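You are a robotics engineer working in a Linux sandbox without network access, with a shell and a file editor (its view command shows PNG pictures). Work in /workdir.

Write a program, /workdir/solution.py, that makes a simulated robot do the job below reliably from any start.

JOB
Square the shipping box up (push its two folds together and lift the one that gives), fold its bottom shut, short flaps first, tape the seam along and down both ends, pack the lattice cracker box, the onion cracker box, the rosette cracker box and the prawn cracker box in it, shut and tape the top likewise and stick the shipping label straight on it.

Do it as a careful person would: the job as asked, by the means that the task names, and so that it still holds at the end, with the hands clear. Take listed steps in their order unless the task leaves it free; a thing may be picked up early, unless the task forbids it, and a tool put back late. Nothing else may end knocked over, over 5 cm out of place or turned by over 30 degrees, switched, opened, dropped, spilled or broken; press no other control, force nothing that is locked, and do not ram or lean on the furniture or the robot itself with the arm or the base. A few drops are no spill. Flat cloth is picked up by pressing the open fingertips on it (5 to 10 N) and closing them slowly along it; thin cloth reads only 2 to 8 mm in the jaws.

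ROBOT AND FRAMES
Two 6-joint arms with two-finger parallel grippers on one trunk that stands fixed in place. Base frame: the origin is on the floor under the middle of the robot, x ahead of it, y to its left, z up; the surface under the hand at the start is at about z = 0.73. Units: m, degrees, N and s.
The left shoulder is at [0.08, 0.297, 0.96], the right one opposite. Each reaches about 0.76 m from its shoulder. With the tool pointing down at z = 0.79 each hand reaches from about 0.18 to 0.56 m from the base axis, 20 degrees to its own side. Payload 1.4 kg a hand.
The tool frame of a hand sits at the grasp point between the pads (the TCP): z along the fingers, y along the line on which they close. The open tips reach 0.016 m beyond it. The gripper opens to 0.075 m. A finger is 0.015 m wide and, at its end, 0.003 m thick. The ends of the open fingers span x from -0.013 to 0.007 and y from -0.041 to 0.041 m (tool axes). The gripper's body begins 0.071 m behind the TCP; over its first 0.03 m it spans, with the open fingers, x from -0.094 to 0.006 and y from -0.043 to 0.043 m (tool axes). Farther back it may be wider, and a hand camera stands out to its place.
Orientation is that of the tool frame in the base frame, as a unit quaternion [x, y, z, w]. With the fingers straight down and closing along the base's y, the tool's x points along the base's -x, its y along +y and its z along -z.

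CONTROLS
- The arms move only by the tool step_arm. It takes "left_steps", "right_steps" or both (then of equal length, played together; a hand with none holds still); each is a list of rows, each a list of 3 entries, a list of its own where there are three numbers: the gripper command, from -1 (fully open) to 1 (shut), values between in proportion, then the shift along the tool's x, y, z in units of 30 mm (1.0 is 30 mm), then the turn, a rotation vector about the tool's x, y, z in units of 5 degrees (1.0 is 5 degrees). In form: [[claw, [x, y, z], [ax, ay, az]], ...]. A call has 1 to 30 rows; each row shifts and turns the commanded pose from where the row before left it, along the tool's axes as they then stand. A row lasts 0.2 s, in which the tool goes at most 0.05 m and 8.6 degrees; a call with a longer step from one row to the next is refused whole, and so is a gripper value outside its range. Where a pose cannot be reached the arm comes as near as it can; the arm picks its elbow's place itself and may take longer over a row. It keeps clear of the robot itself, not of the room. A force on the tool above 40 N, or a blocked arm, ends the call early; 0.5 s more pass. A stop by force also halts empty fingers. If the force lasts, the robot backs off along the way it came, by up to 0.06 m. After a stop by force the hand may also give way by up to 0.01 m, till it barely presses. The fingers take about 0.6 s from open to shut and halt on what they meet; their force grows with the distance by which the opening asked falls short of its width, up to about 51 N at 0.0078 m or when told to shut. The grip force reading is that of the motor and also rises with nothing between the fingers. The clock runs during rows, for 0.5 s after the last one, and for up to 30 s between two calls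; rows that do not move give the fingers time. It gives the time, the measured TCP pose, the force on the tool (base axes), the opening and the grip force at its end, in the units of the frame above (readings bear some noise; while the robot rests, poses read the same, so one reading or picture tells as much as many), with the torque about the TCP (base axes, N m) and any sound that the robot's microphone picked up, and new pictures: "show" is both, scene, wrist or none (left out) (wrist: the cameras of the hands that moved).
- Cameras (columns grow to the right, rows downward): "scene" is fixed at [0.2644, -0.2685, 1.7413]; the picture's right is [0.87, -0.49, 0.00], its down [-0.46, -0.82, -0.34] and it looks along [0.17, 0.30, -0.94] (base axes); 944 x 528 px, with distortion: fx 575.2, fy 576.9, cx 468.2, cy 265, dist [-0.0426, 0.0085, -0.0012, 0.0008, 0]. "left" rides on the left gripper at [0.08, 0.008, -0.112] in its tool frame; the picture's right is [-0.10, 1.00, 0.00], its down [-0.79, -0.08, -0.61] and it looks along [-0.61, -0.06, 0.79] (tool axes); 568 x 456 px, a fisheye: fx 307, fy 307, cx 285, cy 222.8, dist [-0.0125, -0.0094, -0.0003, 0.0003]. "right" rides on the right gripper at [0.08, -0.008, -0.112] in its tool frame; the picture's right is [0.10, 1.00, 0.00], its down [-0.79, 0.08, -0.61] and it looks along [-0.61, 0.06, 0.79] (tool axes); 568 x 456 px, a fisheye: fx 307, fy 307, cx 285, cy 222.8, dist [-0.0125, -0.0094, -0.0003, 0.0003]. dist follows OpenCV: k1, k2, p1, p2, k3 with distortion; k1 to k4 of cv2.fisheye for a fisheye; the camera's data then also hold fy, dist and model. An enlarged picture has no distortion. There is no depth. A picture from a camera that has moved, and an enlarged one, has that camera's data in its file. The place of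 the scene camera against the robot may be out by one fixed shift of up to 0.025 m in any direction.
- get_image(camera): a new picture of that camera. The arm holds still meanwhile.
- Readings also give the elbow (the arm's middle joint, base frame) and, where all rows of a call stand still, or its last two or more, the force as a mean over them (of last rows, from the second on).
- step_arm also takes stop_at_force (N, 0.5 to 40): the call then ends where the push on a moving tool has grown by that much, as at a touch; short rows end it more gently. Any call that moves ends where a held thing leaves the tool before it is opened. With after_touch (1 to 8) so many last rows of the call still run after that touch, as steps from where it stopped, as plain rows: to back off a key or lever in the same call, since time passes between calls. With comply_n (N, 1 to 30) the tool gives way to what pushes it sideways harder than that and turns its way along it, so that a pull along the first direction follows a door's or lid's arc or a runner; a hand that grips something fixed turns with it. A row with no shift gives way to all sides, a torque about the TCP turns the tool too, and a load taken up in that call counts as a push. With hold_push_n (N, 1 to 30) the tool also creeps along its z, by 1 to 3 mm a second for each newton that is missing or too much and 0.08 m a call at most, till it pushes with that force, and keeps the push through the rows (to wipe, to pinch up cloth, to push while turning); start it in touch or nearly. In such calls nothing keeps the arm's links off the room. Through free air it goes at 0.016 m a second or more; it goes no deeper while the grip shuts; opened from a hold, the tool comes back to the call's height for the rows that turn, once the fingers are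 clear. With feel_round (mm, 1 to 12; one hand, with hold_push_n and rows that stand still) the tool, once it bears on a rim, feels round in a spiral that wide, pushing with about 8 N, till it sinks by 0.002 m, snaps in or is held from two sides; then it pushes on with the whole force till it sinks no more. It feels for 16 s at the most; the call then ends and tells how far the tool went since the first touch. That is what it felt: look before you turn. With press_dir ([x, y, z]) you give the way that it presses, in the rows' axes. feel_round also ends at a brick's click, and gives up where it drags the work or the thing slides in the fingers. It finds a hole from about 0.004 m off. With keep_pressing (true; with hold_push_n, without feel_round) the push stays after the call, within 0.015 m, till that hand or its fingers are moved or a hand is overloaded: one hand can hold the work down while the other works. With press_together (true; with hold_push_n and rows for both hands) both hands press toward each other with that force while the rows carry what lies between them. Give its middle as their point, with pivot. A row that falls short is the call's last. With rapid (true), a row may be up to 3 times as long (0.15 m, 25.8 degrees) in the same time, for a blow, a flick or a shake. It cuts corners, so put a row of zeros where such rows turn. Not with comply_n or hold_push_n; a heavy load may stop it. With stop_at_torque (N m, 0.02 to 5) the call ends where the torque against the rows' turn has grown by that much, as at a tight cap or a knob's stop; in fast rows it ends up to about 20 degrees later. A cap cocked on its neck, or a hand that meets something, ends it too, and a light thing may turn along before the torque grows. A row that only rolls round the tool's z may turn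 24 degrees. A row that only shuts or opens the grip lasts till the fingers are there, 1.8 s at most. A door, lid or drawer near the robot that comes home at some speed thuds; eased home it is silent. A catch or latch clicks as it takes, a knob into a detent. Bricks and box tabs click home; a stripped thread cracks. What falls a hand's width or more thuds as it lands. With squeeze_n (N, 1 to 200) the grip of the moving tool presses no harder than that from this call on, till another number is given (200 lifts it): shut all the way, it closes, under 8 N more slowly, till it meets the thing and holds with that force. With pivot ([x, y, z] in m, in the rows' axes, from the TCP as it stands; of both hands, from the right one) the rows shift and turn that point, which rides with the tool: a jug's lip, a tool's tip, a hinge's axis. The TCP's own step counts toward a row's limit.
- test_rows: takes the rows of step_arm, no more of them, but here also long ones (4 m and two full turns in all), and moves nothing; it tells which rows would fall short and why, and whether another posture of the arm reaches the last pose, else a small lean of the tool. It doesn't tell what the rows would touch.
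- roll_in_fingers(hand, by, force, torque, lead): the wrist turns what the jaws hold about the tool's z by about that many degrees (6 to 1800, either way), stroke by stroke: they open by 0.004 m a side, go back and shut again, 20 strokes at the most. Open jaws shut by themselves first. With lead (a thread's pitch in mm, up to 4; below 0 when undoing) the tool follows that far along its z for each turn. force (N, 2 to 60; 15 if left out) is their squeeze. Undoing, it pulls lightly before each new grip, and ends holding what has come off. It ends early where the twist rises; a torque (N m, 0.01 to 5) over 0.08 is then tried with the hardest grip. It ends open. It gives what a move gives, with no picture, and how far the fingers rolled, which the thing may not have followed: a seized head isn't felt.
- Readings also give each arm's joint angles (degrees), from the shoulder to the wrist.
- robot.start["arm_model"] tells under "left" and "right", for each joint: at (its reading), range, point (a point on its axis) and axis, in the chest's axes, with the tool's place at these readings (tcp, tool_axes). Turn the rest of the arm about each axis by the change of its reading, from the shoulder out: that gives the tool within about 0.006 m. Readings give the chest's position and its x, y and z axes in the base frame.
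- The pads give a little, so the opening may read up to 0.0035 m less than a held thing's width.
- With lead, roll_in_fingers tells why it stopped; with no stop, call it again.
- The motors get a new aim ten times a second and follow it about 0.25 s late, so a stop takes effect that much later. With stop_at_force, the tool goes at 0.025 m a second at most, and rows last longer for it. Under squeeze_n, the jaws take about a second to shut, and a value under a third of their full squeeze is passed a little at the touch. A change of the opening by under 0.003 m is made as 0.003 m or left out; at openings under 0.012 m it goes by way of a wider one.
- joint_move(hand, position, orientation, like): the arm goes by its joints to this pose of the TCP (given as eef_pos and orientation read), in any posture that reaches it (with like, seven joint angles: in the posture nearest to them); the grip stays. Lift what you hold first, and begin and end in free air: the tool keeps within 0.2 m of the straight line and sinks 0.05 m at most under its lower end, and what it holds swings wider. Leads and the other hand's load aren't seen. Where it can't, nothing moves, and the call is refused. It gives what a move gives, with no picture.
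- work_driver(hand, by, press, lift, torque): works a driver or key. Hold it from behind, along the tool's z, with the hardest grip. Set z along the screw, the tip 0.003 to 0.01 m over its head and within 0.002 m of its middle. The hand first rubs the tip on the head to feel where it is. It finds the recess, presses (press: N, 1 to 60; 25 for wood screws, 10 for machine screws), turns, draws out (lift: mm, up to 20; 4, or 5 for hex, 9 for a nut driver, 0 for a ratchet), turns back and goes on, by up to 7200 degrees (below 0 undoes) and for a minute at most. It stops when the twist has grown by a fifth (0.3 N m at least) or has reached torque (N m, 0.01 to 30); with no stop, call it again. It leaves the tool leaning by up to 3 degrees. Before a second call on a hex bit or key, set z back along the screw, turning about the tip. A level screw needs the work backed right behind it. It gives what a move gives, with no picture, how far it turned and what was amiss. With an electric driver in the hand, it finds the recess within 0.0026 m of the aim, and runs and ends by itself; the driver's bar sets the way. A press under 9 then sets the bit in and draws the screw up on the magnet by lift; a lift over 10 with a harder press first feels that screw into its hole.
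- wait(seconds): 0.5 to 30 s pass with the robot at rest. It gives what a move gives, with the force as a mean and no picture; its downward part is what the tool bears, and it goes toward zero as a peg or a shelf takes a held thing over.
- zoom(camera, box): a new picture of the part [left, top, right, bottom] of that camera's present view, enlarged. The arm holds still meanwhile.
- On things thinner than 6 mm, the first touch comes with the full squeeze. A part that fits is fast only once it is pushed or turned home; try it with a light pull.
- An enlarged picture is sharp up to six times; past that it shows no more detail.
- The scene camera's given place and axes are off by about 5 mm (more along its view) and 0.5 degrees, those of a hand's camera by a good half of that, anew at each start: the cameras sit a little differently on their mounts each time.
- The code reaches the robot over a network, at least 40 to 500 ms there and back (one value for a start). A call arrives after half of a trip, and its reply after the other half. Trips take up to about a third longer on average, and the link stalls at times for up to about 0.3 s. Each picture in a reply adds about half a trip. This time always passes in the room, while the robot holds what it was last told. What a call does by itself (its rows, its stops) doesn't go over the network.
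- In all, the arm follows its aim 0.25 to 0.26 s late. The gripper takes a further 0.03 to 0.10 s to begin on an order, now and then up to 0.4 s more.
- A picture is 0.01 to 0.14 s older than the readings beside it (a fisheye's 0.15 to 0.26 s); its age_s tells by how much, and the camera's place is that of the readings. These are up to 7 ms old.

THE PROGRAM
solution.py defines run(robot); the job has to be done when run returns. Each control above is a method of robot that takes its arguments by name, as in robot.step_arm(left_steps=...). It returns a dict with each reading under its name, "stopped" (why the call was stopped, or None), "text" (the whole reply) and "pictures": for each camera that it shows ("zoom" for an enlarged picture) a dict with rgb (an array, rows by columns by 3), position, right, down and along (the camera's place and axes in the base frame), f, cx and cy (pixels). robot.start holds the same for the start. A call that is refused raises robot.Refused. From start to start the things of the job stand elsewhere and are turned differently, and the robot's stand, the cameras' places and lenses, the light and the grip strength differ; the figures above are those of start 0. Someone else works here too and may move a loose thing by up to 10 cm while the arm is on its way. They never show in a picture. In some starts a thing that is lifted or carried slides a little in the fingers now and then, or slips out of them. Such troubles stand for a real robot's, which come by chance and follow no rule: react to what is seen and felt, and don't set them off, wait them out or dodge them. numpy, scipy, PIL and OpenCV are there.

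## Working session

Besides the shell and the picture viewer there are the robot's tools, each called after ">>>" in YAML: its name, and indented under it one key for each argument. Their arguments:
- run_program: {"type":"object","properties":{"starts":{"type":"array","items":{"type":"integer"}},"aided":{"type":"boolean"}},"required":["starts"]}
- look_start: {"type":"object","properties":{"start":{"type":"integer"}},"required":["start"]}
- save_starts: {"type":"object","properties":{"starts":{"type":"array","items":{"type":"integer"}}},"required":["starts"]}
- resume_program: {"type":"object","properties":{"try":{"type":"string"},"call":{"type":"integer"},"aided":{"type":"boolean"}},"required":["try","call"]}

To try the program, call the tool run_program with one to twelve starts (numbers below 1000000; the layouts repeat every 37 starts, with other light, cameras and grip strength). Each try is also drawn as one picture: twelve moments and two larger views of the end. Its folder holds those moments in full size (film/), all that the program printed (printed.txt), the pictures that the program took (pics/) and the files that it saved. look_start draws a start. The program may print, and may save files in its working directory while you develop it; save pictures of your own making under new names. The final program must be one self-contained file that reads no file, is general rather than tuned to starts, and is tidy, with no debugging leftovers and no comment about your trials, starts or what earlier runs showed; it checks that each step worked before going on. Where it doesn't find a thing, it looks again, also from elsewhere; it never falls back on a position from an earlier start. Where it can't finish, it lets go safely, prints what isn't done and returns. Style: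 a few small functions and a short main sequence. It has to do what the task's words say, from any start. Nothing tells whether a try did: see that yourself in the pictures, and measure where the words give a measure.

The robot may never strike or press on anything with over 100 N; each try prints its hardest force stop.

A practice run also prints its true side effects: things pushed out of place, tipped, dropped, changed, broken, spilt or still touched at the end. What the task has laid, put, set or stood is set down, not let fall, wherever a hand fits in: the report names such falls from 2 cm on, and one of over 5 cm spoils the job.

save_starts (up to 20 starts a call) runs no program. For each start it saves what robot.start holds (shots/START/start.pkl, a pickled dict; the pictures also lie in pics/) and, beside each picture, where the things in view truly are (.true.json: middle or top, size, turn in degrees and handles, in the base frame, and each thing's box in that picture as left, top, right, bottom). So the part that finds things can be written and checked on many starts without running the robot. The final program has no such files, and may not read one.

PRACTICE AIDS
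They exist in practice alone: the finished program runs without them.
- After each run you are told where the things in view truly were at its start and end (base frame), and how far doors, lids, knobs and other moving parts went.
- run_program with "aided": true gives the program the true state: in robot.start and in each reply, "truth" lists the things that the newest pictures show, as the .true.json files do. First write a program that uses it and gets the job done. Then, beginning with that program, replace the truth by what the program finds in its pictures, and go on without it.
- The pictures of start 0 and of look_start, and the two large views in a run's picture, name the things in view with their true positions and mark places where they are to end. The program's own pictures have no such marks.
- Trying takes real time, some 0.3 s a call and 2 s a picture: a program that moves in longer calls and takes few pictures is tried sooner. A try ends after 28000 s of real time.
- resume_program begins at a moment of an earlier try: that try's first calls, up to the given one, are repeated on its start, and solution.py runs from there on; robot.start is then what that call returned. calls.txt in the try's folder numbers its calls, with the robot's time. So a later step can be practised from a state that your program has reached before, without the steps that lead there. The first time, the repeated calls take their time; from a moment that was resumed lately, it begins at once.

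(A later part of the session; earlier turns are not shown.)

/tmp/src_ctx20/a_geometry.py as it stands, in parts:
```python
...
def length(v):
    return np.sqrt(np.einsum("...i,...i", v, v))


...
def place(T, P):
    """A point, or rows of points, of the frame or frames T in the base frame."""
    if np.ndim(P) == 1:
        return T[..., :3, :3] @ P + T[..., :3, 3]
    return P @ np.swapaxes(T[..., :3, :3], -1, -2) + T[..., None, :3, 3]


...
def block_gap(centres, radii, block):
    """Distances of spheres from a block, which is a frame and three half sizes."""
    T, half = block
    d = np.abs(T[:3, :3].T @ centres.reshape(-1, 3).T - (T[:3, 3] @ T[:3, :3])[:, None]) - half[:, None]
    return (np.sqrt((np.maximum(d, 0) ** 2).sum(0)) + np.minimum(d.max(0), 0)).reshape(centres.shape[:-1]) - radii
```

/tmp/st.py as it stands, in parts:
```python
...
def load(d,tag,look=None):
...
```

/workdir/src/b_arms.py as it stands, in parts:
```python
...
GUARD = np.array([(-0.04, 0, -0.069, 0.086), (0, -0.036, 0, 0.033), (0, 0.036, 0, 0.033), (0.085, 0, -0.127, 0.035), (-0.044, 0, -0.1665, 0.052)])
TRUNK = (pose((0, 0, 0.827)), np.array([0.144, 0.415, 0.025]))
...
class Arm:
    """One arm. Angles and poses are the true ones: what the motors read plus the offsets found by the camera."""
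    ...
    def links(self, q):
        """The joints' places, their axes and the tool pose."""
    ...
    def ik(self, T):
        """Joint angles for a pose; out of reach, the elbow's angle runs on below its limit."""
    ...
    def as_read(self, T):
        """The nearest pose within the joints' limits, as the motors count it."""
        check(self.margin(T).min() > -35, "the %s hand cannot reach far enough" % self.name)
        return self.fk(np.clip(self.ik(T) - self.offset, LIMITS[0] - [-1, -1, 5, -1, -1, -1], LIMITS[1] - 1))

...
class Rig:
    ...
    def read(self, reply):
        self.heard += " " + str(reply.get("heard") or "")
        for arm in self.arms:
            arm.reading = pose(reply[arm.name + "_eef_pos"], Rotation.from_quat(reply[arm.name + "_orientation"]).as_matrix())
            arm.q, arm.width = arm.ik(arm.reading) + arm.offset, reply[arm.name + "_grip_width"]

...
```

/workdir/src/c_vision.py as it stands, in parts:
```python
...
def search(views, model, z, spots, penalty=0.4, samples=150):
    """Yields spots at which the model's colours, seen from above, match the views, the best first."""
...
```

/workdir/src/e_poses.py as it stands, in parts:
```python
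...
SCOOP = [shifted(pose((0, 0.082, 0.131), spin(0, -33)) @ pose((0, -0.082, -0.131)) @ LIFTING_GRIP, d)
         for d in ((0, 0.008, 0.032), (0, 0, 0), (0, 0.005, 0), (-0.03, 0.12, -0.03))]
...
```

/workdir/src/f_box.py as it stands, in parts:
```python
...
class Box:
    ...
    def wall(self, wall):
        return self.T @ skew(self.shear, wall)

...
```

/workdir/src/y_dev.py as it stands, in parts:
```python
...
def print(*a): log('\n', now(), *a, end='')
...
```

```bash
cd /workdir; cat src/g_fold.py src/h_tape.py
```

```text
# ---------------------------------------------------------------- folding

BEFORE_PUSH = level((-0.005, -0.018, -4), 0)
LID_POINTS = grid((-0.085, 0, 0.085), (-0.06, 0.06), [LID - 0.002])


def short_flap_station(box, first):
    """The short flaps are folded beginning with the arm first."""
    second = box.rig.other(first)
    goals = [(second, near_grip(40 if first.side < 0 else 90)(second.side)), (first, end_grip(first.side))] + [(box.rig.left, end_grip(1, angle)) for angle in (0, 58)]
    for arm in box.rig.arms:
        goals += [(arm, on_short_flap(arm.side, 0)), (arm, (on_short_flap(arm.side, 60), 4 * arm.side * X - 6 * Z))]
    goals += [(arm, (on_short_flap(arm.side, 165), -4 * arm.side * X)) for arm in box.rig.arms if arm.side > 0 or arm is first]
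    z = STANDING if first.side < 0 else UPRIGHT
    return Station(box.scene, z, (0.45, -0.08, -85), range(-21, 22, 7), goals)


def bend_short_flap(box, arm, aside):
    """Bends a short flap far down into the box, so that it springs back to level; returns whether it did.

    The push is made aside, by the wall that is held, since it would otherwise shear the box and jam the flap.
    """
    rig, (other, wall, _), side = box.rig, box.grip, arm.side
    B, e, this = box.wall(wall), side * X, np.arange(4) == (LEFT if side > 0 else RIGHT)
    held = inverse(B) @ other.pose

    def on(angle):
        return on_short_flap(side, angle, aside)

    def push(angle, tries):
        force = np.interp(angle, (0, 20, 60, 80), (1, 4, 4, 2)) * spin(1, side * angle) @ e
        rig.settle({arm: (on(angle), force), other: (held, -force * X)}, B, tries, slack=0.025)

    def bent(angle):
        return dict(upper=np.where(this, angle, box.upper))

    def look(angle, or_else, unlikely=()):
        vars(box).update(bent(angle), shear=89, T=B)
        box.look(0.012, 5, np.where(this, 15, 4), [or_else], unlikely)

    box.scene.transit(arm, B @ shifted(on(0), -(0.035 + 0.12 * toward(box.shear)[0]) * e), 0.062)
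    rig.go({arm: shifted(on(0), -0.02 * e)}, B, speed=0.012)
    for angle in (0, 12, 22, 32):
        push(angle, 2)
    look(28, dict(bent(13), shear=107, T=B @ skew(107, -wall)))
    if box.shear > 99 and box.empty:
        rig.go({arm: shifted(on(0), -0.07 * e), other: held}, B, speed=0.015)
        box.shear, box.T = 72, B @ skew(72, -wall)
        return False
    for angle, tries in ((45, 3), (60, 1), (80, 1)):
        push(angle, tries)
    rig.go({arm: [on(110), (on(140), -2 * e), (on(166), -4 * e)], other: [held, (held, 2 * e), (held, 4 * e)]}, B, speed=0.012)
    for _ in range(5):
        deep = shifted(on(166), (inverse(B) @ other.pose - held)[:3, 3] * [1, 1, 0])
        if (inverse(B) @ arm.pose - deep)[:3, 3] @ e < 0.002:
            break
        rig.go({arm: (deep, -4 * e), other: (held, 4 * e)}, B, 1, 0.03)
    rig.go({arm: [on(140), on(110), on(80), on(50), shifted(on(30), -0.03 * e + 0.025 * Z)], other: held}, B, speed=0.02)
    look(90, bent(150), [bent(15), bent(45)])
    box.upper = np.minimum(box.upper, 90)
    return box.upper[this] > 70


def fold_short_flap(box, arm, asides):
    done = box.upper[LEFT if arm.side > 0 else RIGHT] > 78
    check(done or any(bend_short_flap(box, arm, aside) for aside in asides), "a short flap would not stay down")


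def trap_short_flap(box):
    """Holds the right flap down on the load while the far flap swings over it."""
    rig, (left, right), B = box.rig, box.rig.arms, box.T
    held = inverse(B) @ left.pose @ inverse(end_grip(1))
    box.scene.transit(right, B @ shifted(holding_short_flap(0), 0.04 * X), 0)
    for angle in (0, 15, 30, 45, 60, 80, 97):
        rig.settle({right: holding_short_flap(angle), left: held @ end_grip(1)}, B)
    for angle in (20, 40, 60):
        rig.settle({right: holding_short_flap(97), left: held @ end_grip(1, angle)}, B)
    rig.go({right: [holding_short_flap(80), holding_short_flap(50), shifted(holding_short_flap(30), (0.05, 0, 0.01))]}, B, speed=0.015)
    box.upper[[RIGHT, FAR]] = 86, 58


def fold_short_flaps(box):
    """Each short flap is pushed against a hold on the long flap that keeps the box square."""
    empty = box.empty
    first, second = box.rig.arms[::-1] if empty else box.rig.arms
    grip = near_grip(box.shear)
    box.take(second, -1, grip)
    box.bend(grip, -8)
    goal = short_flap_station(box, first).best()[0]
    box.scene.watch(first, goal)
    box.carry(goal @ skew(box.shear, 1), 0.025 if box.shear < 60 else 0.006)
    box.look()
    if box.shear < 60:
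        square(box)
    fold_short_flap(box, first, (-0.028, -0.021, -0.035) if empty else (-0.022,) * 3)
    box.take(first, 1, end_grip)
    box.leave(second)
    box.bend(end_grip, 0)
    if empty:
        fold_short_flap(box, second, (0, 0, 0))
        box.take(second, 1, end_grip)
        box.leave(first)
        box.bend(end_grip, 58)
    else:
        trap_short_flap(box)
    box.look()
    check(box.upper[[LEFT, RIGHT]].min() > 75 and box.upper[FAR] > 40, "the short flaps are not under the far flap")
    box.hold(box.rig.left, 1)


def taping_station(box, z):
    left, right = box.rig.arms
    gunner = holding(copy.copy(right), "gun", TAPING_GRIP)
    goals = [(left, BEFORE_PUSH @ end_grip(1, 58)), (left, end_grip(1, 28)), (right, BEFORE_PUSH @ on_near_flap(0)),
             (right, (on_near_flap(90), -11 * Z)), (left, on_far_flap(15, 0.06)), (left, (on_far_flap(88, 0.044), -10 * Z)),
             (left, (on_lid(0), -14 * Z))]
    goals += [(gunner, (rolling(x, height, tilt) @ TAPING_GRIP, np.array(force))) for x, height, tilt, force in (
        (0.145, -0.055, LEAD, (0, 0, 0)), (0.145, 0.03, LEAD, (0, 0, 0)), (0, 0.012, 0, (0, 0, -7)), (-0.09, 0.012, 50, (0, 0, -5)),
        (-0.15, -0.055, 50, (0, 0, 0)), (-0.125, -0.055, 32, (4, 0, 0)))]
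    goals += [] if z == STANDING else [(left, laying(1)[:, None]), (right, on_label(0.025, 0))]
    return Station(box.scene, z, (0.47, -0.12, -40), range(-24, 19, 6), goals)


def lift_off(box, arm, away):
    """Takes a pressing hand off the lid: first its force, then straight up, then away."""
    T = inverse(box.T) @ arm.pose
    box.rig.go({arm: [T, raised(T, 0.03), shifted(T, away)]}, box.T, speed=0.015)


def press_seam(box, stages):
    """Brings the left hand's two fingers down on the long flaps; a stage is the far flap's angle and the jaws' width."""
    rig, left, B = box.rig, box.rig.left, box.T
    box.scene.transit(left, B @ raised(on_far_flap(*stages[0]), 0.045), stages[0][1])
    for angle, width in (*stages, (80, 0.044)):
        left.jaws = width
        rig.settle({left: on_far_flap(angle, width)}, B, slack=0.027)
    rig.settle({left: (on_far_flap(88, 0.044), -10 * Z)}, B, learn=0.5, touching=[left])
    box.upper = np.full(4, 90.)


def fold_near_flap(box, goal):
    """Turns the box by its far flap and folds the near flap, which pushes the box on a little."""
    scene, rig, (left, right) = box.scene, box.rig, box.rig.arms
    if not box.grip:
        box.take(left, 1, end_grip)
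        box.bend(end_grip, 58)
    scene.watch(right, goal)
    box.carry(goal @ BEFORE_PUSH, 0.003)
    box.look()
    B = box.T
    held = inverse(B) @ left.pose @ inverse(end_grip(1, 58))
    scene.transit(right, B @ shifted(on_near_flap(0), -0.035 * Y), 0.06)
    for near, far in ((0, 58), (15, 58), (28, 52), (42, 40), (56, 28), (72, 28), (88, 28)):
        force = min(7, near / 2) * spin(0, -near) @ Y
        rig.settle({right: (on_near_flap(near), force), left: (held @ end_grip(1, far), -0.8 * force[1] * Y)}, B, 4, 0.004, slack=0.03)
        check(left.width > 0.001, "the far flap slipped out of the left hand")
    rig.settle({right: (on_near_flap(90), -11 * Z)}, B, learn=0.7, touching=[right])
    box.leave(left)
    box.upper[[NEAR, FAR]] = 88, 27
    box.look(bend=(2, 2, 8, 8), unlikely=[dict(upper=np.array([90, 90, 5, 30.]))])
    check(box.upper[NEAR] > 70, "the near flap did not go down")


def fold_long_flaps(box):
    """Ends with the left hand pressing on both; they may be held down already by a piece of tape."""
    station = taping_station(box, STANDING if box.empty else UPRIGHT)
    if box.upper.min() > 80:
        slide(box, station, LID_POINTS)
        press_seam(box, [(64, 0.044)])
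    else:
        fold_near_flap(box, station.best()[0])
        press_seam(box, ((15, 0.06), (32, 0.06), (48, 0.05), (64, 0.044)))
        lift_off(box, box.rig.right, (0, -0.06, 0.07))
    box.look(bend=(1, 1, 8, 8), unlikely=[dict(upper=np.array([90, 90, 45, 90.]))])
    check(box.upper.min() > 80, "the long flaps are not held down")


# ---------------------------------------------------------------- taping

class Strip:
    """One strip of tape, rolled up the right end, along the seam and down the left end.

    x and z are where the roller is, with heights counted from the lid as the roller feels it, and y is where it finds the seam.
    """

    def __init__(self, box):
        self.box, self.rig, self.B, (self.left, self.right) = box, box.rig, box.T, box.rig.arms
        lean = np.clip(difference(TAPING_GRIP, self.right.grip)[1], -3, 3)
        self.grip = pose(ROLLER, spin(1, lean)) @ pose(-ROLLER) @ self.right.grip
        self.x = self.y = self.z = 0.

    def roll(self, x, z, tilt, push=(0, 0, 0), y=0., learn=0.5, speed=0.015, lid=None):
        """Moves the roller, and the left hand if it has a goal on the lid."""
        goals = {self.right: (rolling(x, z, tilt, self.y + y) @ self.grip, np.array(push)), **({self.left: lid} if lid else {})}
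        self.rig.go(goals, self.B, learn, touching=[arm for arm in goals if goals[arm][1].any()], speed=speed)
        self.x, _, self.z = place(inverse(self.B) @ self.right.pose, self.right.tip) - LID * Z

    def hover(self, x, z, tilt, y=0.):
        self.rig.settle({self.right: rolling(x, z, tilt, self.y + y) @ self.grip}, self.B, 4, 0.004, 0.7, 0.015)

    def lay(self, way, push, lid=None):
        """Rolls along a way until the tape is heard to run; if it is not, the roller is off the seam and tries either side."""
        self.rig.heard = ""
        for y in (0, 0.011, -0.011, 0.02, -0.02):
            for x, z, tilt in way + way[-1:] * (1 + (y != 0)):
                self.roll(x, z, tilt, push, y, lid=lid)
                if "rip" in self.rig.heard:
                    self.y += 0.8 * y
                    return
        raise Trouble("the tape does not run")

    def up_right_end(self):
        self.hover(0.085, 0.025, LEAD, -0.055)
        self.roll(0.085, 0.008, LEAD, -4 * Z, -0.055, speed=0.006)
        self.B = raised(self.B, self.z - 0.012)
        self.roll(0.1, 0.03, LEAD, y=-0.04)
        self.hover(0.14, 0.02, LEAD)
        self.hover(0.14, -0.048, LEAD)
        self.lay([(0.122, -0.054, LEAD), (0.122, -0.04, LEAD)], -4.5 * X)
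        self.roll(0.122, -0.027, LEAD, -4.5 * X)
        if self.z < -0.02:
            self.lay([(0.122, -0.008, LEAD)], -4.5 * X)
        edge = self.x
        self.roll(edge + 0.016, -0.01, LEAD)
        self.roll(edge + 0.016, 0.024, LEAD)
        self.hover(edge - 0.021, 0.022, LEAD)
        self.lay([(edge - 0.021, 0.012, 0), (edge - 0.038, 0.012, 0)], -7 * Z)

    def along_seam(self):
        """The left hand gives up the seam once the tape holds it, and then keeps the box from sliding."""
        box, rig, left = self.box, self.rig, self.left
        for x in (0.06, 0.037, 0.012):
            self.lay([(x, 0.012, 0)], -7 * Z)
        lift_off(box, left, (-0.04, 0.08, 0.06))
        box.scene.transit(left, box.T @ backed(on_lid(0.04), 0.03), 0)
        for x, tilt in ((-0.015, 15), (-0.045, 32), (-0.075, 48)):
            self.lay([(x, 0.012, tilt)], -7 * Z)
        rig.settle({left: on_lid(0.025)}, box.T)
        rig.go({left: (on_lid(0.002), -14 * Z)}, box.T, 0.5, touching=[left], speed=0.008)
        self.roll(-0.09, 0.012, 50, -6 * Z)
        self.B = raised(self.B, self.z - 0.012)
        for x in np.arange(-0.1, -0.16, -0.01):
            self.roll(x, 0.012, 50, -6 * Z, learn=0.2)
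            if self.z < 0.004:
                break
        self.hover(self.x - 0.008, -0.012, 50)

    def down_left_end(self):
        """Ends by tipping the gun until its blade parts the tape."""
        lid = (on_lid(0.002), -14 * Z - 3 * X)
        self.roll(self.x + 0.012, -0.012, 50, 4.5 * X, lid=lid)
        if self.z > -0.02:
            self.lay([(self.x, -0.031, 50)], 4.5 * X, lid)
        self.rig.heard = ""
        for z in (-0.047, -0.056):
            if "rip" not in self.rig.heard:
                self.roll(self.x, z, 50, 4.5 * X, lid=lid)
        for tilt in (42, 33, 25):
            if "snap" not in self.rig.heard.split("rip")[-1]:
                self.roll(self.x, -0.05, tilt, 4 * X)
        self.roll(self.x - 0.035, -0.05, 35, lid=(on_lid(0.002), -8 * Z))


def take_gun(box):
    """Takes the gun up and brings it over the box; one that sits badly in the hand is set down and taken anew."""
    scene, right = box.scene, box.rig.right
    for _ in range(8):
        if readiness(scene, "gun")[1] < 3:
            clear_away(scene, "gun")
        elif take(scene, right, "gun", GUN_GRIP):
            regard_gun(scene)
            scene.transit(right, box.T @ rolling(0.1, 0.06, LEAD, -0.05) @ TAPING_GRIP, speed=0.025)
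            if still_held(scene, right, "gun"):
                if regard_gun(scene) and apart(right.grip, TAPING_GRIP) < 0.035:
                    return
                put(scene, right, "gun", scene.aside["gun"])
    raise Trouble("the tape gun could not be taken up")


def tape_seam(box):
    """Lays a strip on the seam that the left hand holds shut."""
    scene, rig, (left, right) = box.scene, box.rig, box.rig.arms
    take_gun(box)
    strip = Strip(box)
    try:
        strip.up_right_end()
        strip.along_seam()
        strip.down_left_end()
    finally:
        T = shifted(inverse(box.T) @ right.pose, 0.015 * np.sign(strip.x) * (strip.z < 0) * X)
        rig.go({right: [T, raised(T, 0.05 - strip.z)]}, box.T, speed=0.015)
    lift_off(box, left, (-0.03, 0.03, 0.05))
    scene.watch(left, box.T)
    put(scene, right, "gun", scene.aside["gun"])
    scene.watch(right, box.T)
    box.look(0.03, 1, 3, unlikely=[dict(upper=np.array([90, 90, 53, 53.]))])
    check(box.upper.min() > 80, "the tape does not hold the seam")
    box.taped = True
```

```bash
cd /workdir; cat src/i_flip.py src/j_pack.py src/k_label.py; cat src/z_main.py
```

```text
# ---------------------------------------------------------------- turning over

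TURNED = pose((-0.024, 0, UPRIGHT - STANDING))
ON_END = pose((-0.03, 0, -0.017), spin(1, -90))


def turning_station(box):
    goals = [(arm, shifted(clamps(arm.side)[[0, 3, 7]], gap * arm.side * Y)) for arm in box.rig.arms for gap in (-0.015, 0.03)]
    return Station(box.scene, STANDING, (0.42, -0.12, -15), range(-18, 19, 6), goals, grid((-0.17, 0, 0.15), (-0.08, 0, 0.08), [0]))


def roll_over(box):
    """Lifts the box between two fingertips, rolls it over its right end and sets it down on its bottom."""
    scene, rig = box.scene, box.rig
    slide(box, turning_station(box), LID_POINTS)
    ways = {}
    for arm in rig.arms:
        T = clamps(arm.side)
        score = [arm.ease(box.T, goal, scene.blocks("box"), 0, TABLE) for goal in ((T, -9 * arm.side * Y), shifted(T[[0, -1]], 0.03 * arm.side * Y))]
        ways[arm] = T[:, np.vstack(score).min(0).argmax()]

    def hands(stage, gap=0., force=0.):
        return {arm: (shifted(way[stage], gap * arm.side * Y), -force * arm.side * Y) for arm, way in ways.items()}

    for _ in range(3):
        for arm, (T, _) in hands(0, 0.035).items():
            scene.transit(arm, box.T @ T, 0)
        if box.look(0.015, 1, 1) < 0.02:
            break
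    rig.settle(hands(0, 0.015), box.T)
    rig.go(hands(0, 0, 3), box.T, 0.6, touching=rig.arms, speed=0.008)
    for stage in range(8):
        rig.go(hands(stage, 0, 9), box.T, 0.6, touching=rig.arms, speed=0.012, turn=5)
        if length(rig.left.pose[:3, 3] - rig.right.pose[:3, 3]) < 0.17:
            break
    rig.go(hands(stage), box.T, speed=0.01)
    rig.go(hands(stage, 0.035), box.T, speed=0.015)
    others = [dict(BOTTOM_UP, T=box.T), dict(T=box.T @ ON_END)]
    others += [dict(T=level(spot_of(box.T) + (0, 0, turn), 0) @ RESTS[2]) for turn in (0, 180)]
    vars(box).update(TOP_UP, T=box.T @ TURNED)
    for arm in rig.arms:
        scene.watch(arm, box.T)
    box.look(0.03, 1, 2, others)


def turn_over(box):
    """Ends with the box carried by a flap, which also rights it if it lies, to where it is packed."""
    if box.empty:
        roll_over(box)
    check(not box.empty, "the box did not turn over")
    goal, blocks = packing_station(box).best()[0], box.scene.blocks("box")

    def ease(plan):
        T, arm, wall = plan
        return arm.ease(np.array([blend(T, goal, share) for share in (0, 0.5, 1)]), flap_grip(arm.side, 0, wall), blocks).min()

    box.T, arm, wall = max(itertools.product([box.T] + [box.T @ HALF_TURN] * (not box.packed), box.rig.arms, (-1, 1)), key=ease)
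    box.take(arm, wall, lambda side, angle: flap_grip(side, angle, wall))
    box.carry(goal, 0.03 if box.lying else 0.006)
    box.leave(arm)
    box.scene.watch(box.rig.right, goal)
    box.look(0.02, 1)


# ---------------------------------------------------------------- packing

SLOTS = ((1, -0.027), (-1, -0.027), (1, 0.011), (-1, 0.011))


def packing_station(box):
    left, right = box.rig.arms
    goals = [(right, flap_grip(-1)), (right, raised(flap_grip(-1), 0.03)), (left, in_box(0.045, 0, 0.178))]
    goals += [(left, in_box(0.058, 0.045 * side, z, 9 * side)) for side in (1, -1) for z in (-0.027, 0.08)]
    return Station(box.scene, UPRIGHT, (0.44, -0.02, -80), range(-14, 36, 7), goals)


def stow(box, name, side, z):
    """Lets the cracker box in the left hand down along a long wall at the right end; returns whether it got there."""
    scene, rig, left = box.scene, box.rig, box.rig.left

    def go(x, y, height, lean=0, tries=1, **options):
        rig.settle({left: in_box(x, side * y, height, side * lean)}, box.T, tries, **options)

    for _ in range(3):
        scene.transit(left, box.T @ in_box(0.045, 0, 0.178), speed=0.025)
        if not still_held(scene, left, name):
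            return False
        if box.look(0.015, 1, 3) < 0.02:
            break
    go(0.045, 0, 0.135, tries=2)
    go(0.058, 0, 0.13, tries=2, tolerance=0.003)
    go(0.058, 0.02, z + 0.075, 8, learn=0.3)
    go(0.058, 0.046, z + 0.05, 10, 2, slack=0.025)
    go(0.058, 0.044, z + 0.012, 8, 2, slack=0.025)
    go(0.058, 0.042, z - 0.003, 6, learn=0.3, speed=0.007)
    left.carry(None)
    rig.grip(left, 0.063)
    rig.go({left: [in_box(0.058, 0.04 * side, z + 0.04, 8 * side), in_box(0.055, 0.02 * side, 0.09), in_box(0.05, 0, 0.175)]}, box.T, speed=0.02)
    return True


def pack(box):
    scene, left = box.scene, box.rig.left
    for _ in range(20):
        waiting = [name for name in CRACKERS if name not in box.packed]
        if not waiting:
            scene.watch(left, box.T)
            return box.look(0.015, 1, 3)
        grip, score, name = max(((*readiness(scene, name), name) for name in waiting), key=lambda choice: choice[1])
        if score < 1:
            clear_away(scene, min(waiting, key=lambda name: length((scene.at[name][:3, 3] - left.axis))))
        elif take(scene, left, name, grip) and stow(box, name, *SLOTS[len(box.packed)]):
            box.packed.append(name)
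    raise Trouble("the %s cracker box could not be packed" % waiting[0])


# ---------------------------------------------------------------- the label

LABEL_Y = 0.027


def laying(roll):
    """The hand's poses that lay the hanging label on the box, and that back away from it."""
    return np.array([pose((x, LABEL_Y, 0.049 + z), flat_hand(pitch, roll)) for x, z, pitch in (
        (-0.03, 0.085, 72), (-0.032, 0.065, 74), (-0.043, 0.045, 78), (-0.052, 0.025, 80), (-0.056, 0.014, 80),
        (-0.085, 0.014, 80), (-0.1, 0.03, 72))])


def on_label(x, z):
    return tip_at((x, LABEL_Y, 0.049 + z), down(90, 40), STRAIGHT_EDGE)


def label_in(scene, T, reach):
    """Looks for the label about a frame; returns its spot in that frame, if it shows."""
    fit = Fit(lambda x: moved(T @ level(x, 0), sheet(0, 0, 0.057, 0.038)), ["label"], np.zeros(3), (reach, reach, 500 * reach),
              scene.views(T[:3, 3]), reach, 0.008)
    return fit.x if fit.share > 0.55 else None


def take_label(box):
    """Pinches the end of the label that stands out from its feeder and peels it off."""
    scene, rig, (left, right) = box.scene, box.rig, box.rig.arms
    scene.watch(right, box.T)
    for _ in range(4):
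        pitch, roll = grid((72, 64), (1, -1)).T
        grips = pose((-0.057, 0, 0.004), flat_hand(pitch, roll))
        ease = [left.ease(scene.at["label"], T, scene.blocks("label"), 0.03) for T in (grips, shifted(grips, -0.05 * X), raised(grips, 0.1))]
        left.grip = grip = grips[(np.minimum(np.min(ease, 0), 8) + roll).argmax()]
        scene.transit(left, scene.at["label"] @ shifted(grip, (-0.05, 0, 0.01)), 0.03)
        if scene.recheck("label") > 0.02:
            continue
        L = scene.at["label"]
        rig.settle({left: shifted(grip, -0.04 * X)}, L, 3, 0.002)
        rig.settle({left: grip}, L, 3, 0.002)
        rig.grip(left, 0, 4, squeeze_n=200)
        rig.go({left: [shifted(grip, d) for d in ((0, 0, 0.01), (0.005, 0, 0.025), (0.01, 0, 0.05), (0, 0, 0.1))]}, L, 0.3, speed=0.006)
        return left.carry([[0, 0, 0.06, 0.05]], name="label")
    raise Trouble("the label does not stay in place")


def stick_label(box):
    scene, rig, (left, right) = box.scene, box.rig, box.rig.arms
    way = laying(np.sign(left.grip[2, 1]))
    for _ in range(3):
        scene.transit(left, box.T @ raised(way[0], 0.02), speed=0.02)
        if box.look(0.015, 1, 1) < 0.02:
            break
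    B = box.T
    left.carry(None)
    for T in way[:5]:
        rig.settle({left: T}, B, tolerance=0.003)
    scene.transit(right, B @ on_label(0.025, 0.05), 0.03)
    rig.settle({right: on_label(0.025, 0.02)}, B)
    rig.go({right: (on_label(0.025, 0), -8 * Z)}, B, 0.5, touching=[right], speed=0.008)
    rig.grip(left, 0.012)
    rig.go({left: list(way[5:])}, B, 0.3, speed=0.006)
    scene.park(left)
    for x in (0.04, 0, -0.04):
        rig.go({right: (on_label(x, 0), -7 * Z)}, B, 0.5, touching=[right], speed=0.008)
    rig.go({right: [right.pose, raised(right.pose, 0.05)]}, speed=0.015)
    scene.watch(right, B)


def check_label(box):
    box.look(0.015, 1, 1)
    spot = label_in(box.scene, box.T @ pose((0, LABEL_Y, LID)), 0.015)
    check(spot is not None and abs(spot[2]) < 8, "the label does not lie straight on the box")

class Enough(BaseException): pass
SEEN = []
def succeeds(action, subject):
    subject.rig.stops = 0
    if BOX:
        f = sys._getframe(1); f = f if "number" in f.f_locals else f.f_back
        n = f.f_locals["number"]; tag = n + 50 * (action is recover)
        save(subject.scene, tag + 100 * SEEN.count(tag), action.__name__); SEEN.append(tag)
        if n > LAST_STEP or sum(t >= 50 for t in SEEN) > MOST: raise Enough
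    try: action(subject)
    except Trouble as e:
        log("\n", now(), "Trouble:", e, *["%s" % f.name for f in traceback.extract_tb(e.__traceback__)[1:4]], end=""); return False
    return True
def run(robot):
    try:
        if RESUME:
            states = [pickle.load(open(f, "rb")) for r in RESUME[0].split(",") for f in glob.glob("/workdir/runs/%s_start*/state_%d.pkl" % (r, RESUME[1]))]
            scene = restore(robot, min(states, key=lambda d: sum(length(d[h]["reading"][:3, 3] - robot.start[h + "_eef_pos"]) for h in ("left", "right")) + abs(d["t"] - robot.start["time"]) * 1e-4)); number = RESUME[1] % 100
        else:
            scene = Scene(Rig(Spy(robot))); check(any(succeeds(Scene.survey, scene) for _ in range(2)), "no survey"); log("\n", *[n[:3] + " " + off(n, T) + ";" for n, T in scene.at.items()], end="")
            Box(scene, scene.at.pop("flat") @ LYING, 2); number = 0
        BOX[:] = [scene.box]
        if number >= 50: scene.rig.stops = 0; recover(scene.box); number = due(scene.box, number - 50)
        log("\n== 99", "DONE" if not work(scene.box, number) else "UNDONE", now(), end="")
    except Enough: pass
    except Exception as e:
        log("\n", now(), "EXC", repr(e), *["%s:%d" % (f.name, f.lineno) for f in traceback.extract_tb(e.__traceback__)[1:]]); scene.view()
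    log()
```

```bash
cd /workdir; cat /tmp/g1.py; cat /tmp/st.py; for s in 18 22 36 31; do grep -n "SHORT" runs/122_start$s/log.txt | cut -c1-330 | head -3; done
```

```text
exec(open('/tmp/st.py').read())
for d in ('122_18','122_22','122_21','122_23','122_28'):
    s=load(d,5); r=s.rig.right; G=s.at['gun']; T=G@slanted(s,r,'gun',G,GUN_GRIP[None])[0][0]; R=r.as_read(T)
    f=lambda T:1000*r.leeway(T,r.links(r.ik(T))[0])
    print(d,spot_of(G),'off',r.offset.round(1),'true %.0f read %.0f'%(f(T),f(R)),(1000*(block_gap(place(R,GUARD[:,:3]),0,TRUNK)-GUARD[:,3])).round(),r.ik(R).round())
P=pickle.load(open('/workdir/runs/104_start8/probe.pkl','rb')); print(type(P),len(P),str(P[0])[:600] if isinstance(P,list) else P.keys())
exec(open('/tmp/h2.py').read())
def load(d,tag,look=None):
    d='/workdir/runs/'+d.replace('_','_start'); data=pickle.load(open(f'{d}/state_{tag}.pkl','rb'))
    objs={k:c.__new__(c) for k,c in dict(scene=Scene,rig=Rig,left=Arm,right=Arm,box=Box).items()}
    def dec(v): return objs[v[1:]] if isinstance(v,str) and v[:1]=='@' else type(v)(map(dec,v)) if isinstance(v,(tuple,list)) else v
    for k,o in objs.items(): vars(o).update({a:dec(v) for a,v in data[k].items()})
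    s=objs['scene']; s.form={n:THINGS[n] if n=='gun' else f for n,f in s.form.items()}; s.rig.robot=Fake(0); s.dir=d
    if look:
        L=pickle.load(open(f'{d}/look_{look}.pkl','rb')); s.L=L
        for k in ('T','shear','upper','lower'): setattr(s.box,k,L[k])
        for T,_,_,(_,name,_) in L['views']:
            for a in s.rig.arms:
                if a.name==name: a.aim=T@inverse(a.mount); a.q=a.ik(a.aim)
    return s
32: #332 take r gun 7 gun 10,-5/1; SHORT 337 r (row 3: arm would meet robot's body; short by 0.003 m and 0.0 degrees) SHORT 338 r (row 1: arm would meet robot's body; short by 0.01 m and 0.0 degrees) SHORT 339 r (row 1: arm would meet robot's body; short by 0.012 m and 0.0 degrees) gun 10,-4/1; w75 False
33: #344 take r gun 7 gun 10,-5/1; SHORT 349 r (row 1: arm would meet robot's body; short by 0.012 m and 0.0 degrees) SHORT 350 r (row 1: arm would meet robot's body; short by 0.012 m and 0.0 degrees) gun 10,-4/1; w75 False
34: #355 take r gun 7 gun 10,-5/1; SHORT 359 r (row 2: arm would meet robot's body; short by 0.004 m and 0.0 degrees) SHORT 360 r (row 1: arm would meet robot's body; short by 0.012 m and 1.0 degrees) SHORT 361 r (row 1: arm would meet robot's body; short by 0.011 m and 0.0 degrees) SHORT 362 r (row 1: arm would meet robot's bod
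33: #316 take r gun 6 gun 6,-4/-0; SHORT 321 r (row 2: arm would meet robot's body; short by 0.012 m and 0.0 degrees) SHORT 322 r (row 1: arm would meet robot's body; short by 0.01 m and 0.0 degrees) SHORT 323 r (row 1: arm would meet robot's body; short by 0.012 m and 0.0 degrees) SHORT 324 r (row 1: arm would meet robot's body
34: #329 take r gun 6 gun 7,-4/-0; SHORT 333 r (row 2: arm would meet robot's body; short by 0.007 m and 0.0 degrees) SHORT 334 r (row 1: arm would meet robot's body; short by 0.01 m and 0.0 degrees) SHORT 335 r (row 1: arm would meet robot's body; short by 0.011 m and 0.0 degrees) SHORT 336 r (row 1: arm would meet robot's body
35: #341 take r gun 6 gun 7,-4/-0; SHORT 345 r (row 1: arm would meet robot's body; short by 0.004 m and 0.0 degrees) SHORT 346 r (row 1: arm would meet robot's body; short by 0.009 m and 0.0 degrees) SHORT 347 r (row 1: arm would meet robot's body; short by 0.01 m and 0.0 degrees) SHORT 348 r (row 1: arm would meet robot's body
25: #205 prise (0.381,-0.065,-130) mv1 2[-0,0,-0,-0] 95 T2[0,-0,-0,0] e-14,1,0/-0 l-2,-1,-0 r2,-1,-3  SHORT 207 r (row 5: arm would meet robot's body; short by 0.004 m and 0.0 degrees)
28: #225 stand_up (0.386,-0.048,-131) mv1 25[0,-1,0,-1] 84 T24[0,-0,0,0] e-13,-1,1/0 l1,-0,-2 r-1,0,0  SHORT 226 l (row 2: arm would meet robot's body; short by 0.011 m and 0.0 degrees) SHORT 227 l (row 1: arm would meet robot's body; short by 0.011 m and 0.0 degrees) SHORT 228 l (row 1: arm would meet robot's body; short by 0.0
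32:== 102 stand_up #241 t=488 spot (0.416,-0.064,-70) 15 SHORT 243 l (row 22: arm would meet robot's body; short by 0.006 m and 3.0 degrees)
30: #267 slide (0.396,-0.052,-166) mv9 2[-3,0,1,-3] 65 T2[0,-,0,-0] e99,29,-1/-0 l1,1,-0 r-0,-1,1  SHORT 268 l (row 5: arm would meet other arm; short by 0.012 m and 1.0 degrees) SHORT 269 l (row 1: arm would meet other arm; short by 0.008 m and 1.0 degrees) SHORT 271 l (row 13: arm would meet other arm; short by 0.014 m and 1.0
43: #333 slide (0.252,0.006,-174) mv2 2[-0,-1,-3,-1] 66 T2[0,-,0,-0] e-73,-3,-1/-1 l-1,-0,-2 r-0,2,-2  SHORT 335 r (row 8: arm would meet other arm; short by 0.003 m and 1.0 degrees)
44: #338 slide (0.254,0.005,-174) mv2 2[-0,-1,-3,-1] 69 T2[0,-,0,-0] e-72,-4,-1/-0 l-0,1,-2 r-0,-0,-2  SHORT 339 r (row 1: arm would meet other arm; short by 0.015 m and 1.0 degrees) SHORT 340 r (row 1: arm would meet other arm; short by 0.007 m and 0.0 degrees) SHORT 341 r (row 1: arm would meet other arm; short by 0.01 m and 1
```

```bash
cd /workdir; sed -n 1,162p src/y_dev.py | cut -c1-220
```

```text
MOST = 4
import sys, builtins, pickle, time as _time, traceback, io, glob, re
np.set_printoptions(precision=3, suppress=True, linewidth=220)
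_log = open("log.txt", "w")
def log(*a, **k):
    builtins.print(*a, **k, file=_log); _log.flush()
TRUTH = {}
def print(*a): log('\n', now(), *a, end='')
class Spy:
    def __init__(s, robot):
        s.r, s.start, s.Refused, s.t = robot, robot.start, robot.Refused, 0; s.note(robot.start); SPY[:] = [s]
    def note(s, r):
        for t in r.get("truth", []): TRUTH[t["name"]] = dict(t, when=s.r._n)
        s.t = r.get("time", s.t); s.last = r if "left_contact_force" in r else getattr(s, "last", None)
        if r.get("stopped"): log(" STOP", s.r._n - 1, r["stopped"][8:(400 if "TEXT" in TRACE else 70)], end="")
        if r.get("heard") and not MUTE: log(" <%s>" % re.sub("[^a-z]+", " ", str(r["heard"])).strip()[:24], end="")
        for l in r["text"].split("\n"):
            if "out of reach" in l: log(" SHORT", s.r._n - 1, l[:1], l[l.find("("):][:90].replace("the ", ""), end="")
        return r
    def __getattr__(s, name):
        return lambda **k: s.note(getattr(s.r, name)(**k))
SPY = []
def now(): return "#%d" % (SPY[0].r._n - 1)
def fresh(name):
    t = TRUTH.get(name); return t if t and t["when"] >= SPY[0].r._n - 3 else None
def true_spot(name):
    if name == "flat":
        i = TRUTH.get("shipping box inside"); return i and np.r_[(np.array(i["top"]) + 0.08 * toward(i["yaw"]) + 0.045 * toward(i["yaw"] + 90))[:2], i["yaw"]]
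    t = TRUTH.get(dict(label="shipping label", gun="red tape gun").get(name, name + " cracker box"))
    if not t: return None
    if name == "gun": return np.r_[(np.array(t["centre"]) + spin(2, t["yaw"]) @ [-0.0934, -0.017, 0])[:2], t["yaw"]]
    return np.r_[t["centre"][:2], t["yaw"] + 90 * (name == "label")]
def off(name, T):
    t = true_spot(name)
    if t is None: return sp(T) if name != "leaflet" else ""
    d = spot_of(T) - t; return "%.0f,%.0f/%.0f" % (d[0] * 1000, d[1] * 1000, wrapped(d[2]))
def ints(v): return ",".join("-" if x is None else "%.0f" % x for x in v)
def sp(T): s = spot_of(T); return "(%.3f,%.3f,%.0f)" % tuple(s)
def true_box(empty=True):
    """true frame in the bottom-up convention (or top-up), shear, upper angles"""
    w = [t["now"] if n != "back" else 180 - t["now"] for n in ("left", "right", "back") for t in [fresh("shipping box %s wall" % n)] if t]
    sh = w[0] if w else 90; F = carton(sh); P, Q, ang = [], [], [None] * 4
    for k, n in enumerate(("left", "right", "front", "back")):
        t = fresh("shipping box %s wall" % n) or (n == "front" and fresh("shipping box"))
        if t: P.append(F[3 * k, 0]); Q.append(t["centre"])
        for j, end in ((1, "bottom"), (2, "top")):
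            t = fresh("shipping box %s %s flap" % (n, end))
            if t:
                P.append(F[3 * k + j, 0] - F[3 * k + j, 2]); Q.append(t["pivot"])
                if (j == 1) == empty: ang[k if empty or k > 1 else 1 - k] = t["now"]
    if len(P) < 3 or np.linalg.svd(P - np.mean(P, 0))[1][1] < 0.01: return None, sh, ang
    P, Q = np.array(P), np.array(Q); R = Rotation.align_vectors(Q - Q.mean(0), P - P.mean(0))[0].as_matrix()
    T = pose(Q.mean(0) - R @ P.mean(0), R)
    return (T, sh, ang) if empty else (T @ pose(R=spin(1, 180)), 180 - sh, ang)
def box_truth(box, ref=None):
    T, sh, ang = true_box(box.empty); out = "T%.0f[%s]" % (sh, ints(ang))
    if T is None: return out
    if ref is None: d = difference(box.T, T); return out + " e%s/%.0f" % (ints(d[3:] * 1000), d[2])
    D = inverse(ref) @ T; return out + " @%s/%s" % (ints(D[:3, 3] * 1000), ints(difference(D, pose())[:3])) + (" P%s th%.0f" % (" ".join(ints(place(inverse(T) @ a.pose, a.tip) * 1000) for a in box.rig.arms), np.degrees(n
TRACE = set(); _go = Rig.go
def go(s, goals, within=pose(), *a, **k):
    st = [f for f in traceback.extract_stack() if f.name not in ("go", "settle", "<listcomp>", "roll", "hover")][-1:]; st = [f for f in st if f.name in TRACE]
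    if not st: return _go(s, goals, within, *a, **k)
    e = _go(s, goals, within, *a, **dict(k, show="scene")); out = ""
    for arm, way in goals.items():
        T = goal_in(within, way[-1] if isinstance(way, list) else way)[0]; R = within[:3, :3]
        out += " %s%s f%s" % (arm.name[0], ints((place(arm.pose, arm.tip) - place(T, arm.tip)) @ R * 1000), ints(np.array(SPY[0].last[arm.name + "_contact_force"]) @ R))
    if len(s.right.held) > 2: out += gun_truth(s.right, within)
    log("\n ", now(), "L%d" % st[-1].lineno, out, box_truth(BOX[0], within), end=""); return e
def gun_truth(arm, B):
    t = fresh("red tape gun"); G = arm.pose @ inverse(arm.grip); out = " R%s" % ints(place(inverse(B) @ G, ROLLER) * 1000 - 1000 * LID * Z)
    if t and t["when"] == SPY[0].r._n:
        out += " G%s %s" % (ints((np.array(t["centre"]) - place(G, np.array([0.0934, 0.017, 0]))) @ B[:3, :3] * 1000), {k: v for k, v in t.items() if k not in ("name", "centre", "size", "when")} if "RAW" in TRACE else ""
    return out
Rig.go = go; BOX = []
class _P(pickle.Pickler):
    def persistent_id(s, o):
        if isinstance(o, Spy): return "robot"
        if isinstance(o, type) and globals().get(o.__name__) is o: return o.__name__
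def _make(cls): return cls.__new__(cls)
def save(scene, tag, name):
    objs = dict(scene=scene, rig=scene.rig, left=scene.rig.left, right=scene.rig.right, box=scene.box)
    def enc(v):
        for k, o in objs.items():
            if o is not None and v is o: return "@" + k
        return type(v)(map(enc, v)) if isinstance(v, (tuple, list)) else v
    n = SPY[0].r._n - 1
    pickle.dump(dict({k: {a: enc(v) for a, v in vars(o).items() if a != "robot"} for k, o in objs.items() if o}, t=SPY[0].t), open(f"state_{tag}.pkl", "wb"))
    log(f"\n== {tag} {name} #{n} t={SPY[0].t:.0f}", end="")
def restore(robot, data):
    objs = {k: _make(c) for k, c in dict(scene=Scene, rig=Rig, left=Arm, right=Arm, box=Box).items() if k in data}
    def dec(v):
        return objs[v[1:]] if isinstance(v, str) and v[:1] == "@" else type(v)(map(dec, v)) if isinstance(v, (tuple, list)) else v
    for k, o in objs.items(): vars(o).update({a: dec(v) for a, v in data[k].items()})
    objs["scene"].form = {n: THINGS[n] if n == "gun" else f for n, f in objs["scene"].form.items()}
    for k, d in (("box", dict(taped=RESUME[1] % 50 > 5, packed=list(CRACKERS) * (RESUME[1] % 50 > 7))), ("left", dict(holds=None)), ("right", dict(holds=None))):
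        for a, v in d.items(): vars(objs[k]).setdefault(a, v)
    for k in ("left", "right"): objs[k].folded = Arm(k, objs[k].side).folded
    objs["rig"].robot = Spy(robot); return objs["scene"]
_find = Scene.find
def find(s, name, views, spots=None):
    before = dict(s.at); ok = _find(s, name, views, spots); log("", name[:3], ok and off(name, s.at[name]), end=";"); FINDS.append(0)
    pickle.dump(dict(name=name, at=before, after=s.at.get(name), ok=ok, spots=None if spots is None else np.float16(spots), true=true_spot(name), views=dumped(views)), open("find_%s_%d.pkl" % (now()[1:], len(FINDS)), "wb
    return ok
FINDS = []
def dumped(views): return [(v.T, v.spread, np.packbits(v.free > 0.5), v.tag) for v in views]
Scene.find = find
_Fit = Fit.__init__
def _init(s, *a, **k): _Fit(s, *a, **k); LAST[:] = [s]
LAST = []; Fit.__init__ = _init
_look = Box.look; _fit = Box.fit; SH = []
def fit(s, views, *a): r = _fit(s, views, *a); SH.append((r, views, LAST[0])); return r
def tcp_shifts(rig, fit):
    out = ""
    for v, n in zip(fit.views, fit.nudges):
        for a in rig.arms:
            if v.tag[1] == a.name: p = place(inverse(a.mount), 0 * X); out += " %s%s" % (a.name[0], ints((place(nudged(v.T, n), p) - place(v.T, p)) * 1000))
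    return out
Box.fit = fit
def look(s, *a, **k):
    guess = copy.copy(s); name = traceback.extract_stack()[-2].name; ok = False; SH.clear()
    try: d = _look(s, *a, **k); ok = True; return d
    finally:
        log("\n", now(), name[:9], sp(s.T), "mv%.0f" % (length(s.T[:3, 3] - guess.T[:3, 3]) * 1000), "%.0f[%s]" % (s.shear, ints(s.upper)), "/".join("%.0f" % (100 * r[0]) for r in SH[:13]), box_truth(s) + tcp_shifts(s.ri
        pickle.dump(dict(T=guess.T, shear=guess.shear, upper=guess.upper, lower=guess.lower, a=a, k=k, truth={n: t for n in TRUTH for t in [fresh(n)] if t},
                         views=dumped(SH[0][1])), open("look_%s.pkl" % now()[1:], "wb"))
Box.look = look
_view = Scene.view
def view(s, arm=None, *a, **k):
    v = _view(s, arm, *a, **k); name = arm.name if arm else "scene"; v.tag = (int(v.picture["rgb"][::7, ::7].sum()), name, s.tone.get(name, 0.)); return v
_send = Rig.send
def send(s, ways, options):
    stopped = _send(s, ways, options); row = int(re.search(r"row (\d+)", stopped).group(1)) - 1 if stopped and "row" in stopped else -1
    for arm, way in ways.items():
        d = difference(way[min(row, len(way) - 1)], arm.reading)
        if length(d[3:]) > 0.11 or stopped: log(" [%s gap%.0f/%.0f q%s f%.0f]" % (arm.name[0], length(d[3:]) * 1000, length(d[:3]), ints(arm.ik(way[min(row, len(way) - 1)]) - arm.ik(arm.reading)), length(np.array(SPY[0].
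    return stopped
Rig.send = send
Scene.view = view
_best = Station.best
def best(s, *a, **k):
    T, score = _best(s, *a, **k)
    if traceback.extract_stack()[-2].name != "make_room": log(" spot", sp(T), "%.0f" % score, end="")
    return T, score
Station.best = best
_take, _put = take, put
def take(scene, arm, name, grip):
    log("\n", now(), "take", arm.name[0], name[:3], "%.0f" % slanted(scene, arm, name, scene.at[name], grip[None])[1][0], end=""); r = _take(scene, arm, name, grip); log(" w%.0f" % (arm.width * 1000), r, end=""); return 
def put(scene, arm, name, T):
    log("\n", now(), "put", name[:3], sp(T), end=""); return _put(scene, arm, name, T)
_regard = regard_gun
def regard_gun(scene):
    r = _regard(scene); d = difference(scene.rig.right.grip, TAPING_GRIP); log(" inhand %.0f %s %.0f" % (d[1], ints(d[3:] * 1000), 100 * LAST[0].share), end=""); return r
_roll = Strip.roll
def roll(s, *a, **k):
    n = len(s.rig.heard); MUTE[:] = [1]; r = _roll(s, *a, **k); MUTE.clear(); h = "".join(w[0].upper() for w in re.findall("rip|snap|thud", s.rig.heard[n:]))
    y = place(inverse(s.B) @ s.right.pose, s.right.tip)[1]
    log(" %.0f,%.0f%s%s" % (s.x * 1000, s.z * 1000, "y%.0f" % (y * 1000) if abs(y) > 0.005 else "", h), end=""); return r
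Strip.roll = roll; MUTE = []
_label_in = label_in
def label_in(scene, T, reach):
    r = _label_in(scene, T, reach); t = fresh("shipping label"); log("\n", now(), "label_in", r, "%.2f" % LAST[0].share, t and (ints(place(inverse(T), np.array(t["centre"])) * 1000), "%.0f" % wrapped(t["yaw"] + 90 - head
```

```bash
cd /workdir; ls runs/122_start18 | grep -v -E '^(look|find|state)' ; sed -n 338,341p runs/122_start18/calls.txt | cut -c1-600; python3 /tmp/g1.py 2>&1 | cut -c1-900; grep -h -o "SHORT [0-9]* . (row [0-9]*: arm would meet robot's body[^)]*)" runs/1[12]*/log.txt | wc -l; grep -c "would meet robot's body" runs/1[012]*/log.txt | grep -v ":0"
```

```text
calls.txt
film
film.png
log.txt
pics
printed.txt
solution.py
338 592.9 s step_arm
339 593.9 s step_arm
340 596.1 s step_arm
341 598.2 s step_arm
122_18 [ -0.002  -0.515 -31.121] off [ 1.7 -0.2  0.2 -0.6  1.5  1.9] true 14 read 12 [ 12.  67. 124. 131.  65.] [-109.   17.  147.   17.   87.  102.]
122_22 [  0.003  -0.515 -42.314] off [ 0.1 -0.2  0.2 -0.7  0.8  1.2] true 10 read 9 [  9.  77. 128. 142.  54.] [-110.   17.  150.   11.   83.  111.]
122_21 [ -0.014  -0.507 -22.966] off [-1.2  0.3 -0.3  0.2 -0.6  1.8] true 15 read 15 [ 15.  51. 117. 123.  76.] [-114.   25.  137.   29.   84.   86.]
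122_23 [ -0.006  -0.67  -20.164] off [-2.1 -0.3  1.2  3.5 -0.5 -3.2] true 167 read 186 [186. 231. 296. 277. 216.] [-101.   40.  106.   28.   84.  100.]
122_28 [ -0.002  -0.589 -31.488] off [-0.2 -0.2  0.2  0.6  0.9 -0.7] true 85 read 88 [ 88. 143. 203. 204. 124.] [-106.   28.  131.   19.   82.  106.]
<class 'list'> 500 (array([[[-0.922,  0.364,  0.133,  0.313],
        [ 0.358,  0.931, -0.068, -0.442],
        [-0.148, -0.015, -0.989,  0.966],
        [ 0.   ,  0.   ,  0.   ,  1.   ]],

       [[-0.969,  0.218,  0.113,  0.323],
        [ 0.214,  0.976, -0.052, -0.431],
        [-0.122, -0.026, -0.992,  0.933],
        [ 0.   ,  0.   ,  0.   ,  1.   ]],

       [[-0.993,  0.067,  0.092,  0.329],
        [ 0.064,  0.997, -0.038, -0.419],
        [-0.095, -0.032, -0.995,  0.899],
        [ 0.   ,  0.   ,  0.   ,  1.   ]],

       [[-0.994, -0.085,  0.07 ,  0.33 ],
        [-0.088,  0.996, -0.027, -0.404],
     
761
runs/101_start14/log.txt:1
runs/103_start37/log.txt:1
runs/103_start38/log.txt:1
runs/103_start43/log.txt:1
runs/103_start44/log.txt:1
runs/103_start46/log.txt:3
runs/103_start53/log.txt:7
runs/103_start55/log.txt:3
runs/103_start59/log.txt:3
runs/103_start62/log.txt:1
runs/103_start65/log.txt:1
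runs/103_start67/log.txt:1
runs/103_start72/log.txt:1
runs/117_start31/log.txt:27
runs/117_start6/log.txt:28
runs/122_start18/log.txt:32
runs/122_start21/log.txt:2
runs/122_start22/log.txt:24
runs/122_start31/log.txt:13
runs/122_start36/log.txt:4
runs/122_start6/log.txt:17
```

```bash
cd /workdir; cat > /tmp/g2.py <<'E'
exec(open('/tmp/st.py').read())
def parts(a,R):
    places=a.links(a.ik(R))[0]; centres,shoulder=place(R,GUARD[:,:3]),places[1:2]; upper=places[2:3]-shoulder
    along=np.clip(((centres-shoulder)*upper).sum(-1,keepdims=True)/0.264**2,0,1)
    return (1000*(block_gap(centres,0,TRUNK)-GUARD[:,3])).round(), (1000*(length(centres-shoulder-along*upper)-0.027-GUARD[:,3])).round(), a.ik(R).round(), R[:3,3]
s=load('122_36',2,225); l=s.rig.left
for T in SCOOP: print(*parts(l,l.as_read(s.box.wall(1)@T)))
P=pickle.load(open('/workdir/runs/104_start8/probe.pkl','rb')); r=Arm('right',-1)
import re
print(P[0][1][:500]); 
rows=[]
for way,text in P:
    m=re.search(r"[Rr]ow (\d+)[^\n]*?body[^\n]*?short by ([0-9.]+)",text)
    if m: rows.append((way,int(m.group(1)),float(m.group(2))))
print(len(rows),len(P[0][0]))
for way,k,sh in rows:
    R=way[k]
    if R[1,3]<-0.42 or 1: 
        a,b,q,p=parts(r,R); a0,b0,_,_=parts(r,way[k-1])
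        if abs(min(a.min(),b.min())+1000*sh)>8: print(k,sh,a,b,q,p,min(a0.min(),b0.min()))
E
python3 /tmp/g2.py 2>&1 | cut -c1-200 | head -70
```

```text
[ -0.  81. 102. 169.  36.] [162. 298. 290. 261. 118.] [ 38.  35. 164. -78.  43. -96.] [0.268 0.021 0.814]
[ 23. 106. 126. 192.  56.] [189. 326. 315. 286. 146.] [ 38.  37. 157. -73.  43. -96.] [ 0.291 -0.001  0.807]
[ 23. 105. 126. 192.  58.] [188. 325. 316. 286. 145.] [ 38.  36. 157. -72.  43. -96.] [ 0.291 -0.001  0.812]
[102. 150. 194. 251. 156.] [201. 314. 341. 310. 172.] [  33.    4.  146.  -24.   39. -101.] [0.334 0.002 0.927]
right hand would fall short: row 16, 17, 18, 19, 20, 21, 22 (row 16: the arm would meet the robot's body; short by 0.006 m and 0.0 degrees; no clear posture reaches the last pose from here)
406 22
19 0.003 [  5.  64.  53. -12.  30.] [101. 144. 179.  57. 125.] [ 55.  23. 139.  42. 142.  42.] [ 0.235 -0.247  0.819] -12.0
17 0.016 [ 39.  35.  78.  24. 123.] [ 11. 110. 122.  12.  -0.] [-120.  -84.  170.   35.   73.   21.] [ 0.028 -0.481  0.912] 5.0
15 0.009 [ -5.  50. -21. 106. 120.] [ 87. 167. 115.  86. 126.] [ 50.  -0. 137.  48.  85. -48.] [ 0.192 -0.172  0.847] -10.0
17 0.003 [ 82.  74.  63. 194. 214.] [ 12. -13.  53.  73. 103.] [-98. -26. 131.  83.  94.  53.] [ 0.07  -0.397  0.953] -4.0
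Traceback (most recent call last):
  File "/tmp/g2.py", line 17, in <module>
    R=way[k]
      ~~~^^^
IndexError: index 18 is out of bounds for axis 0 with size 18
```

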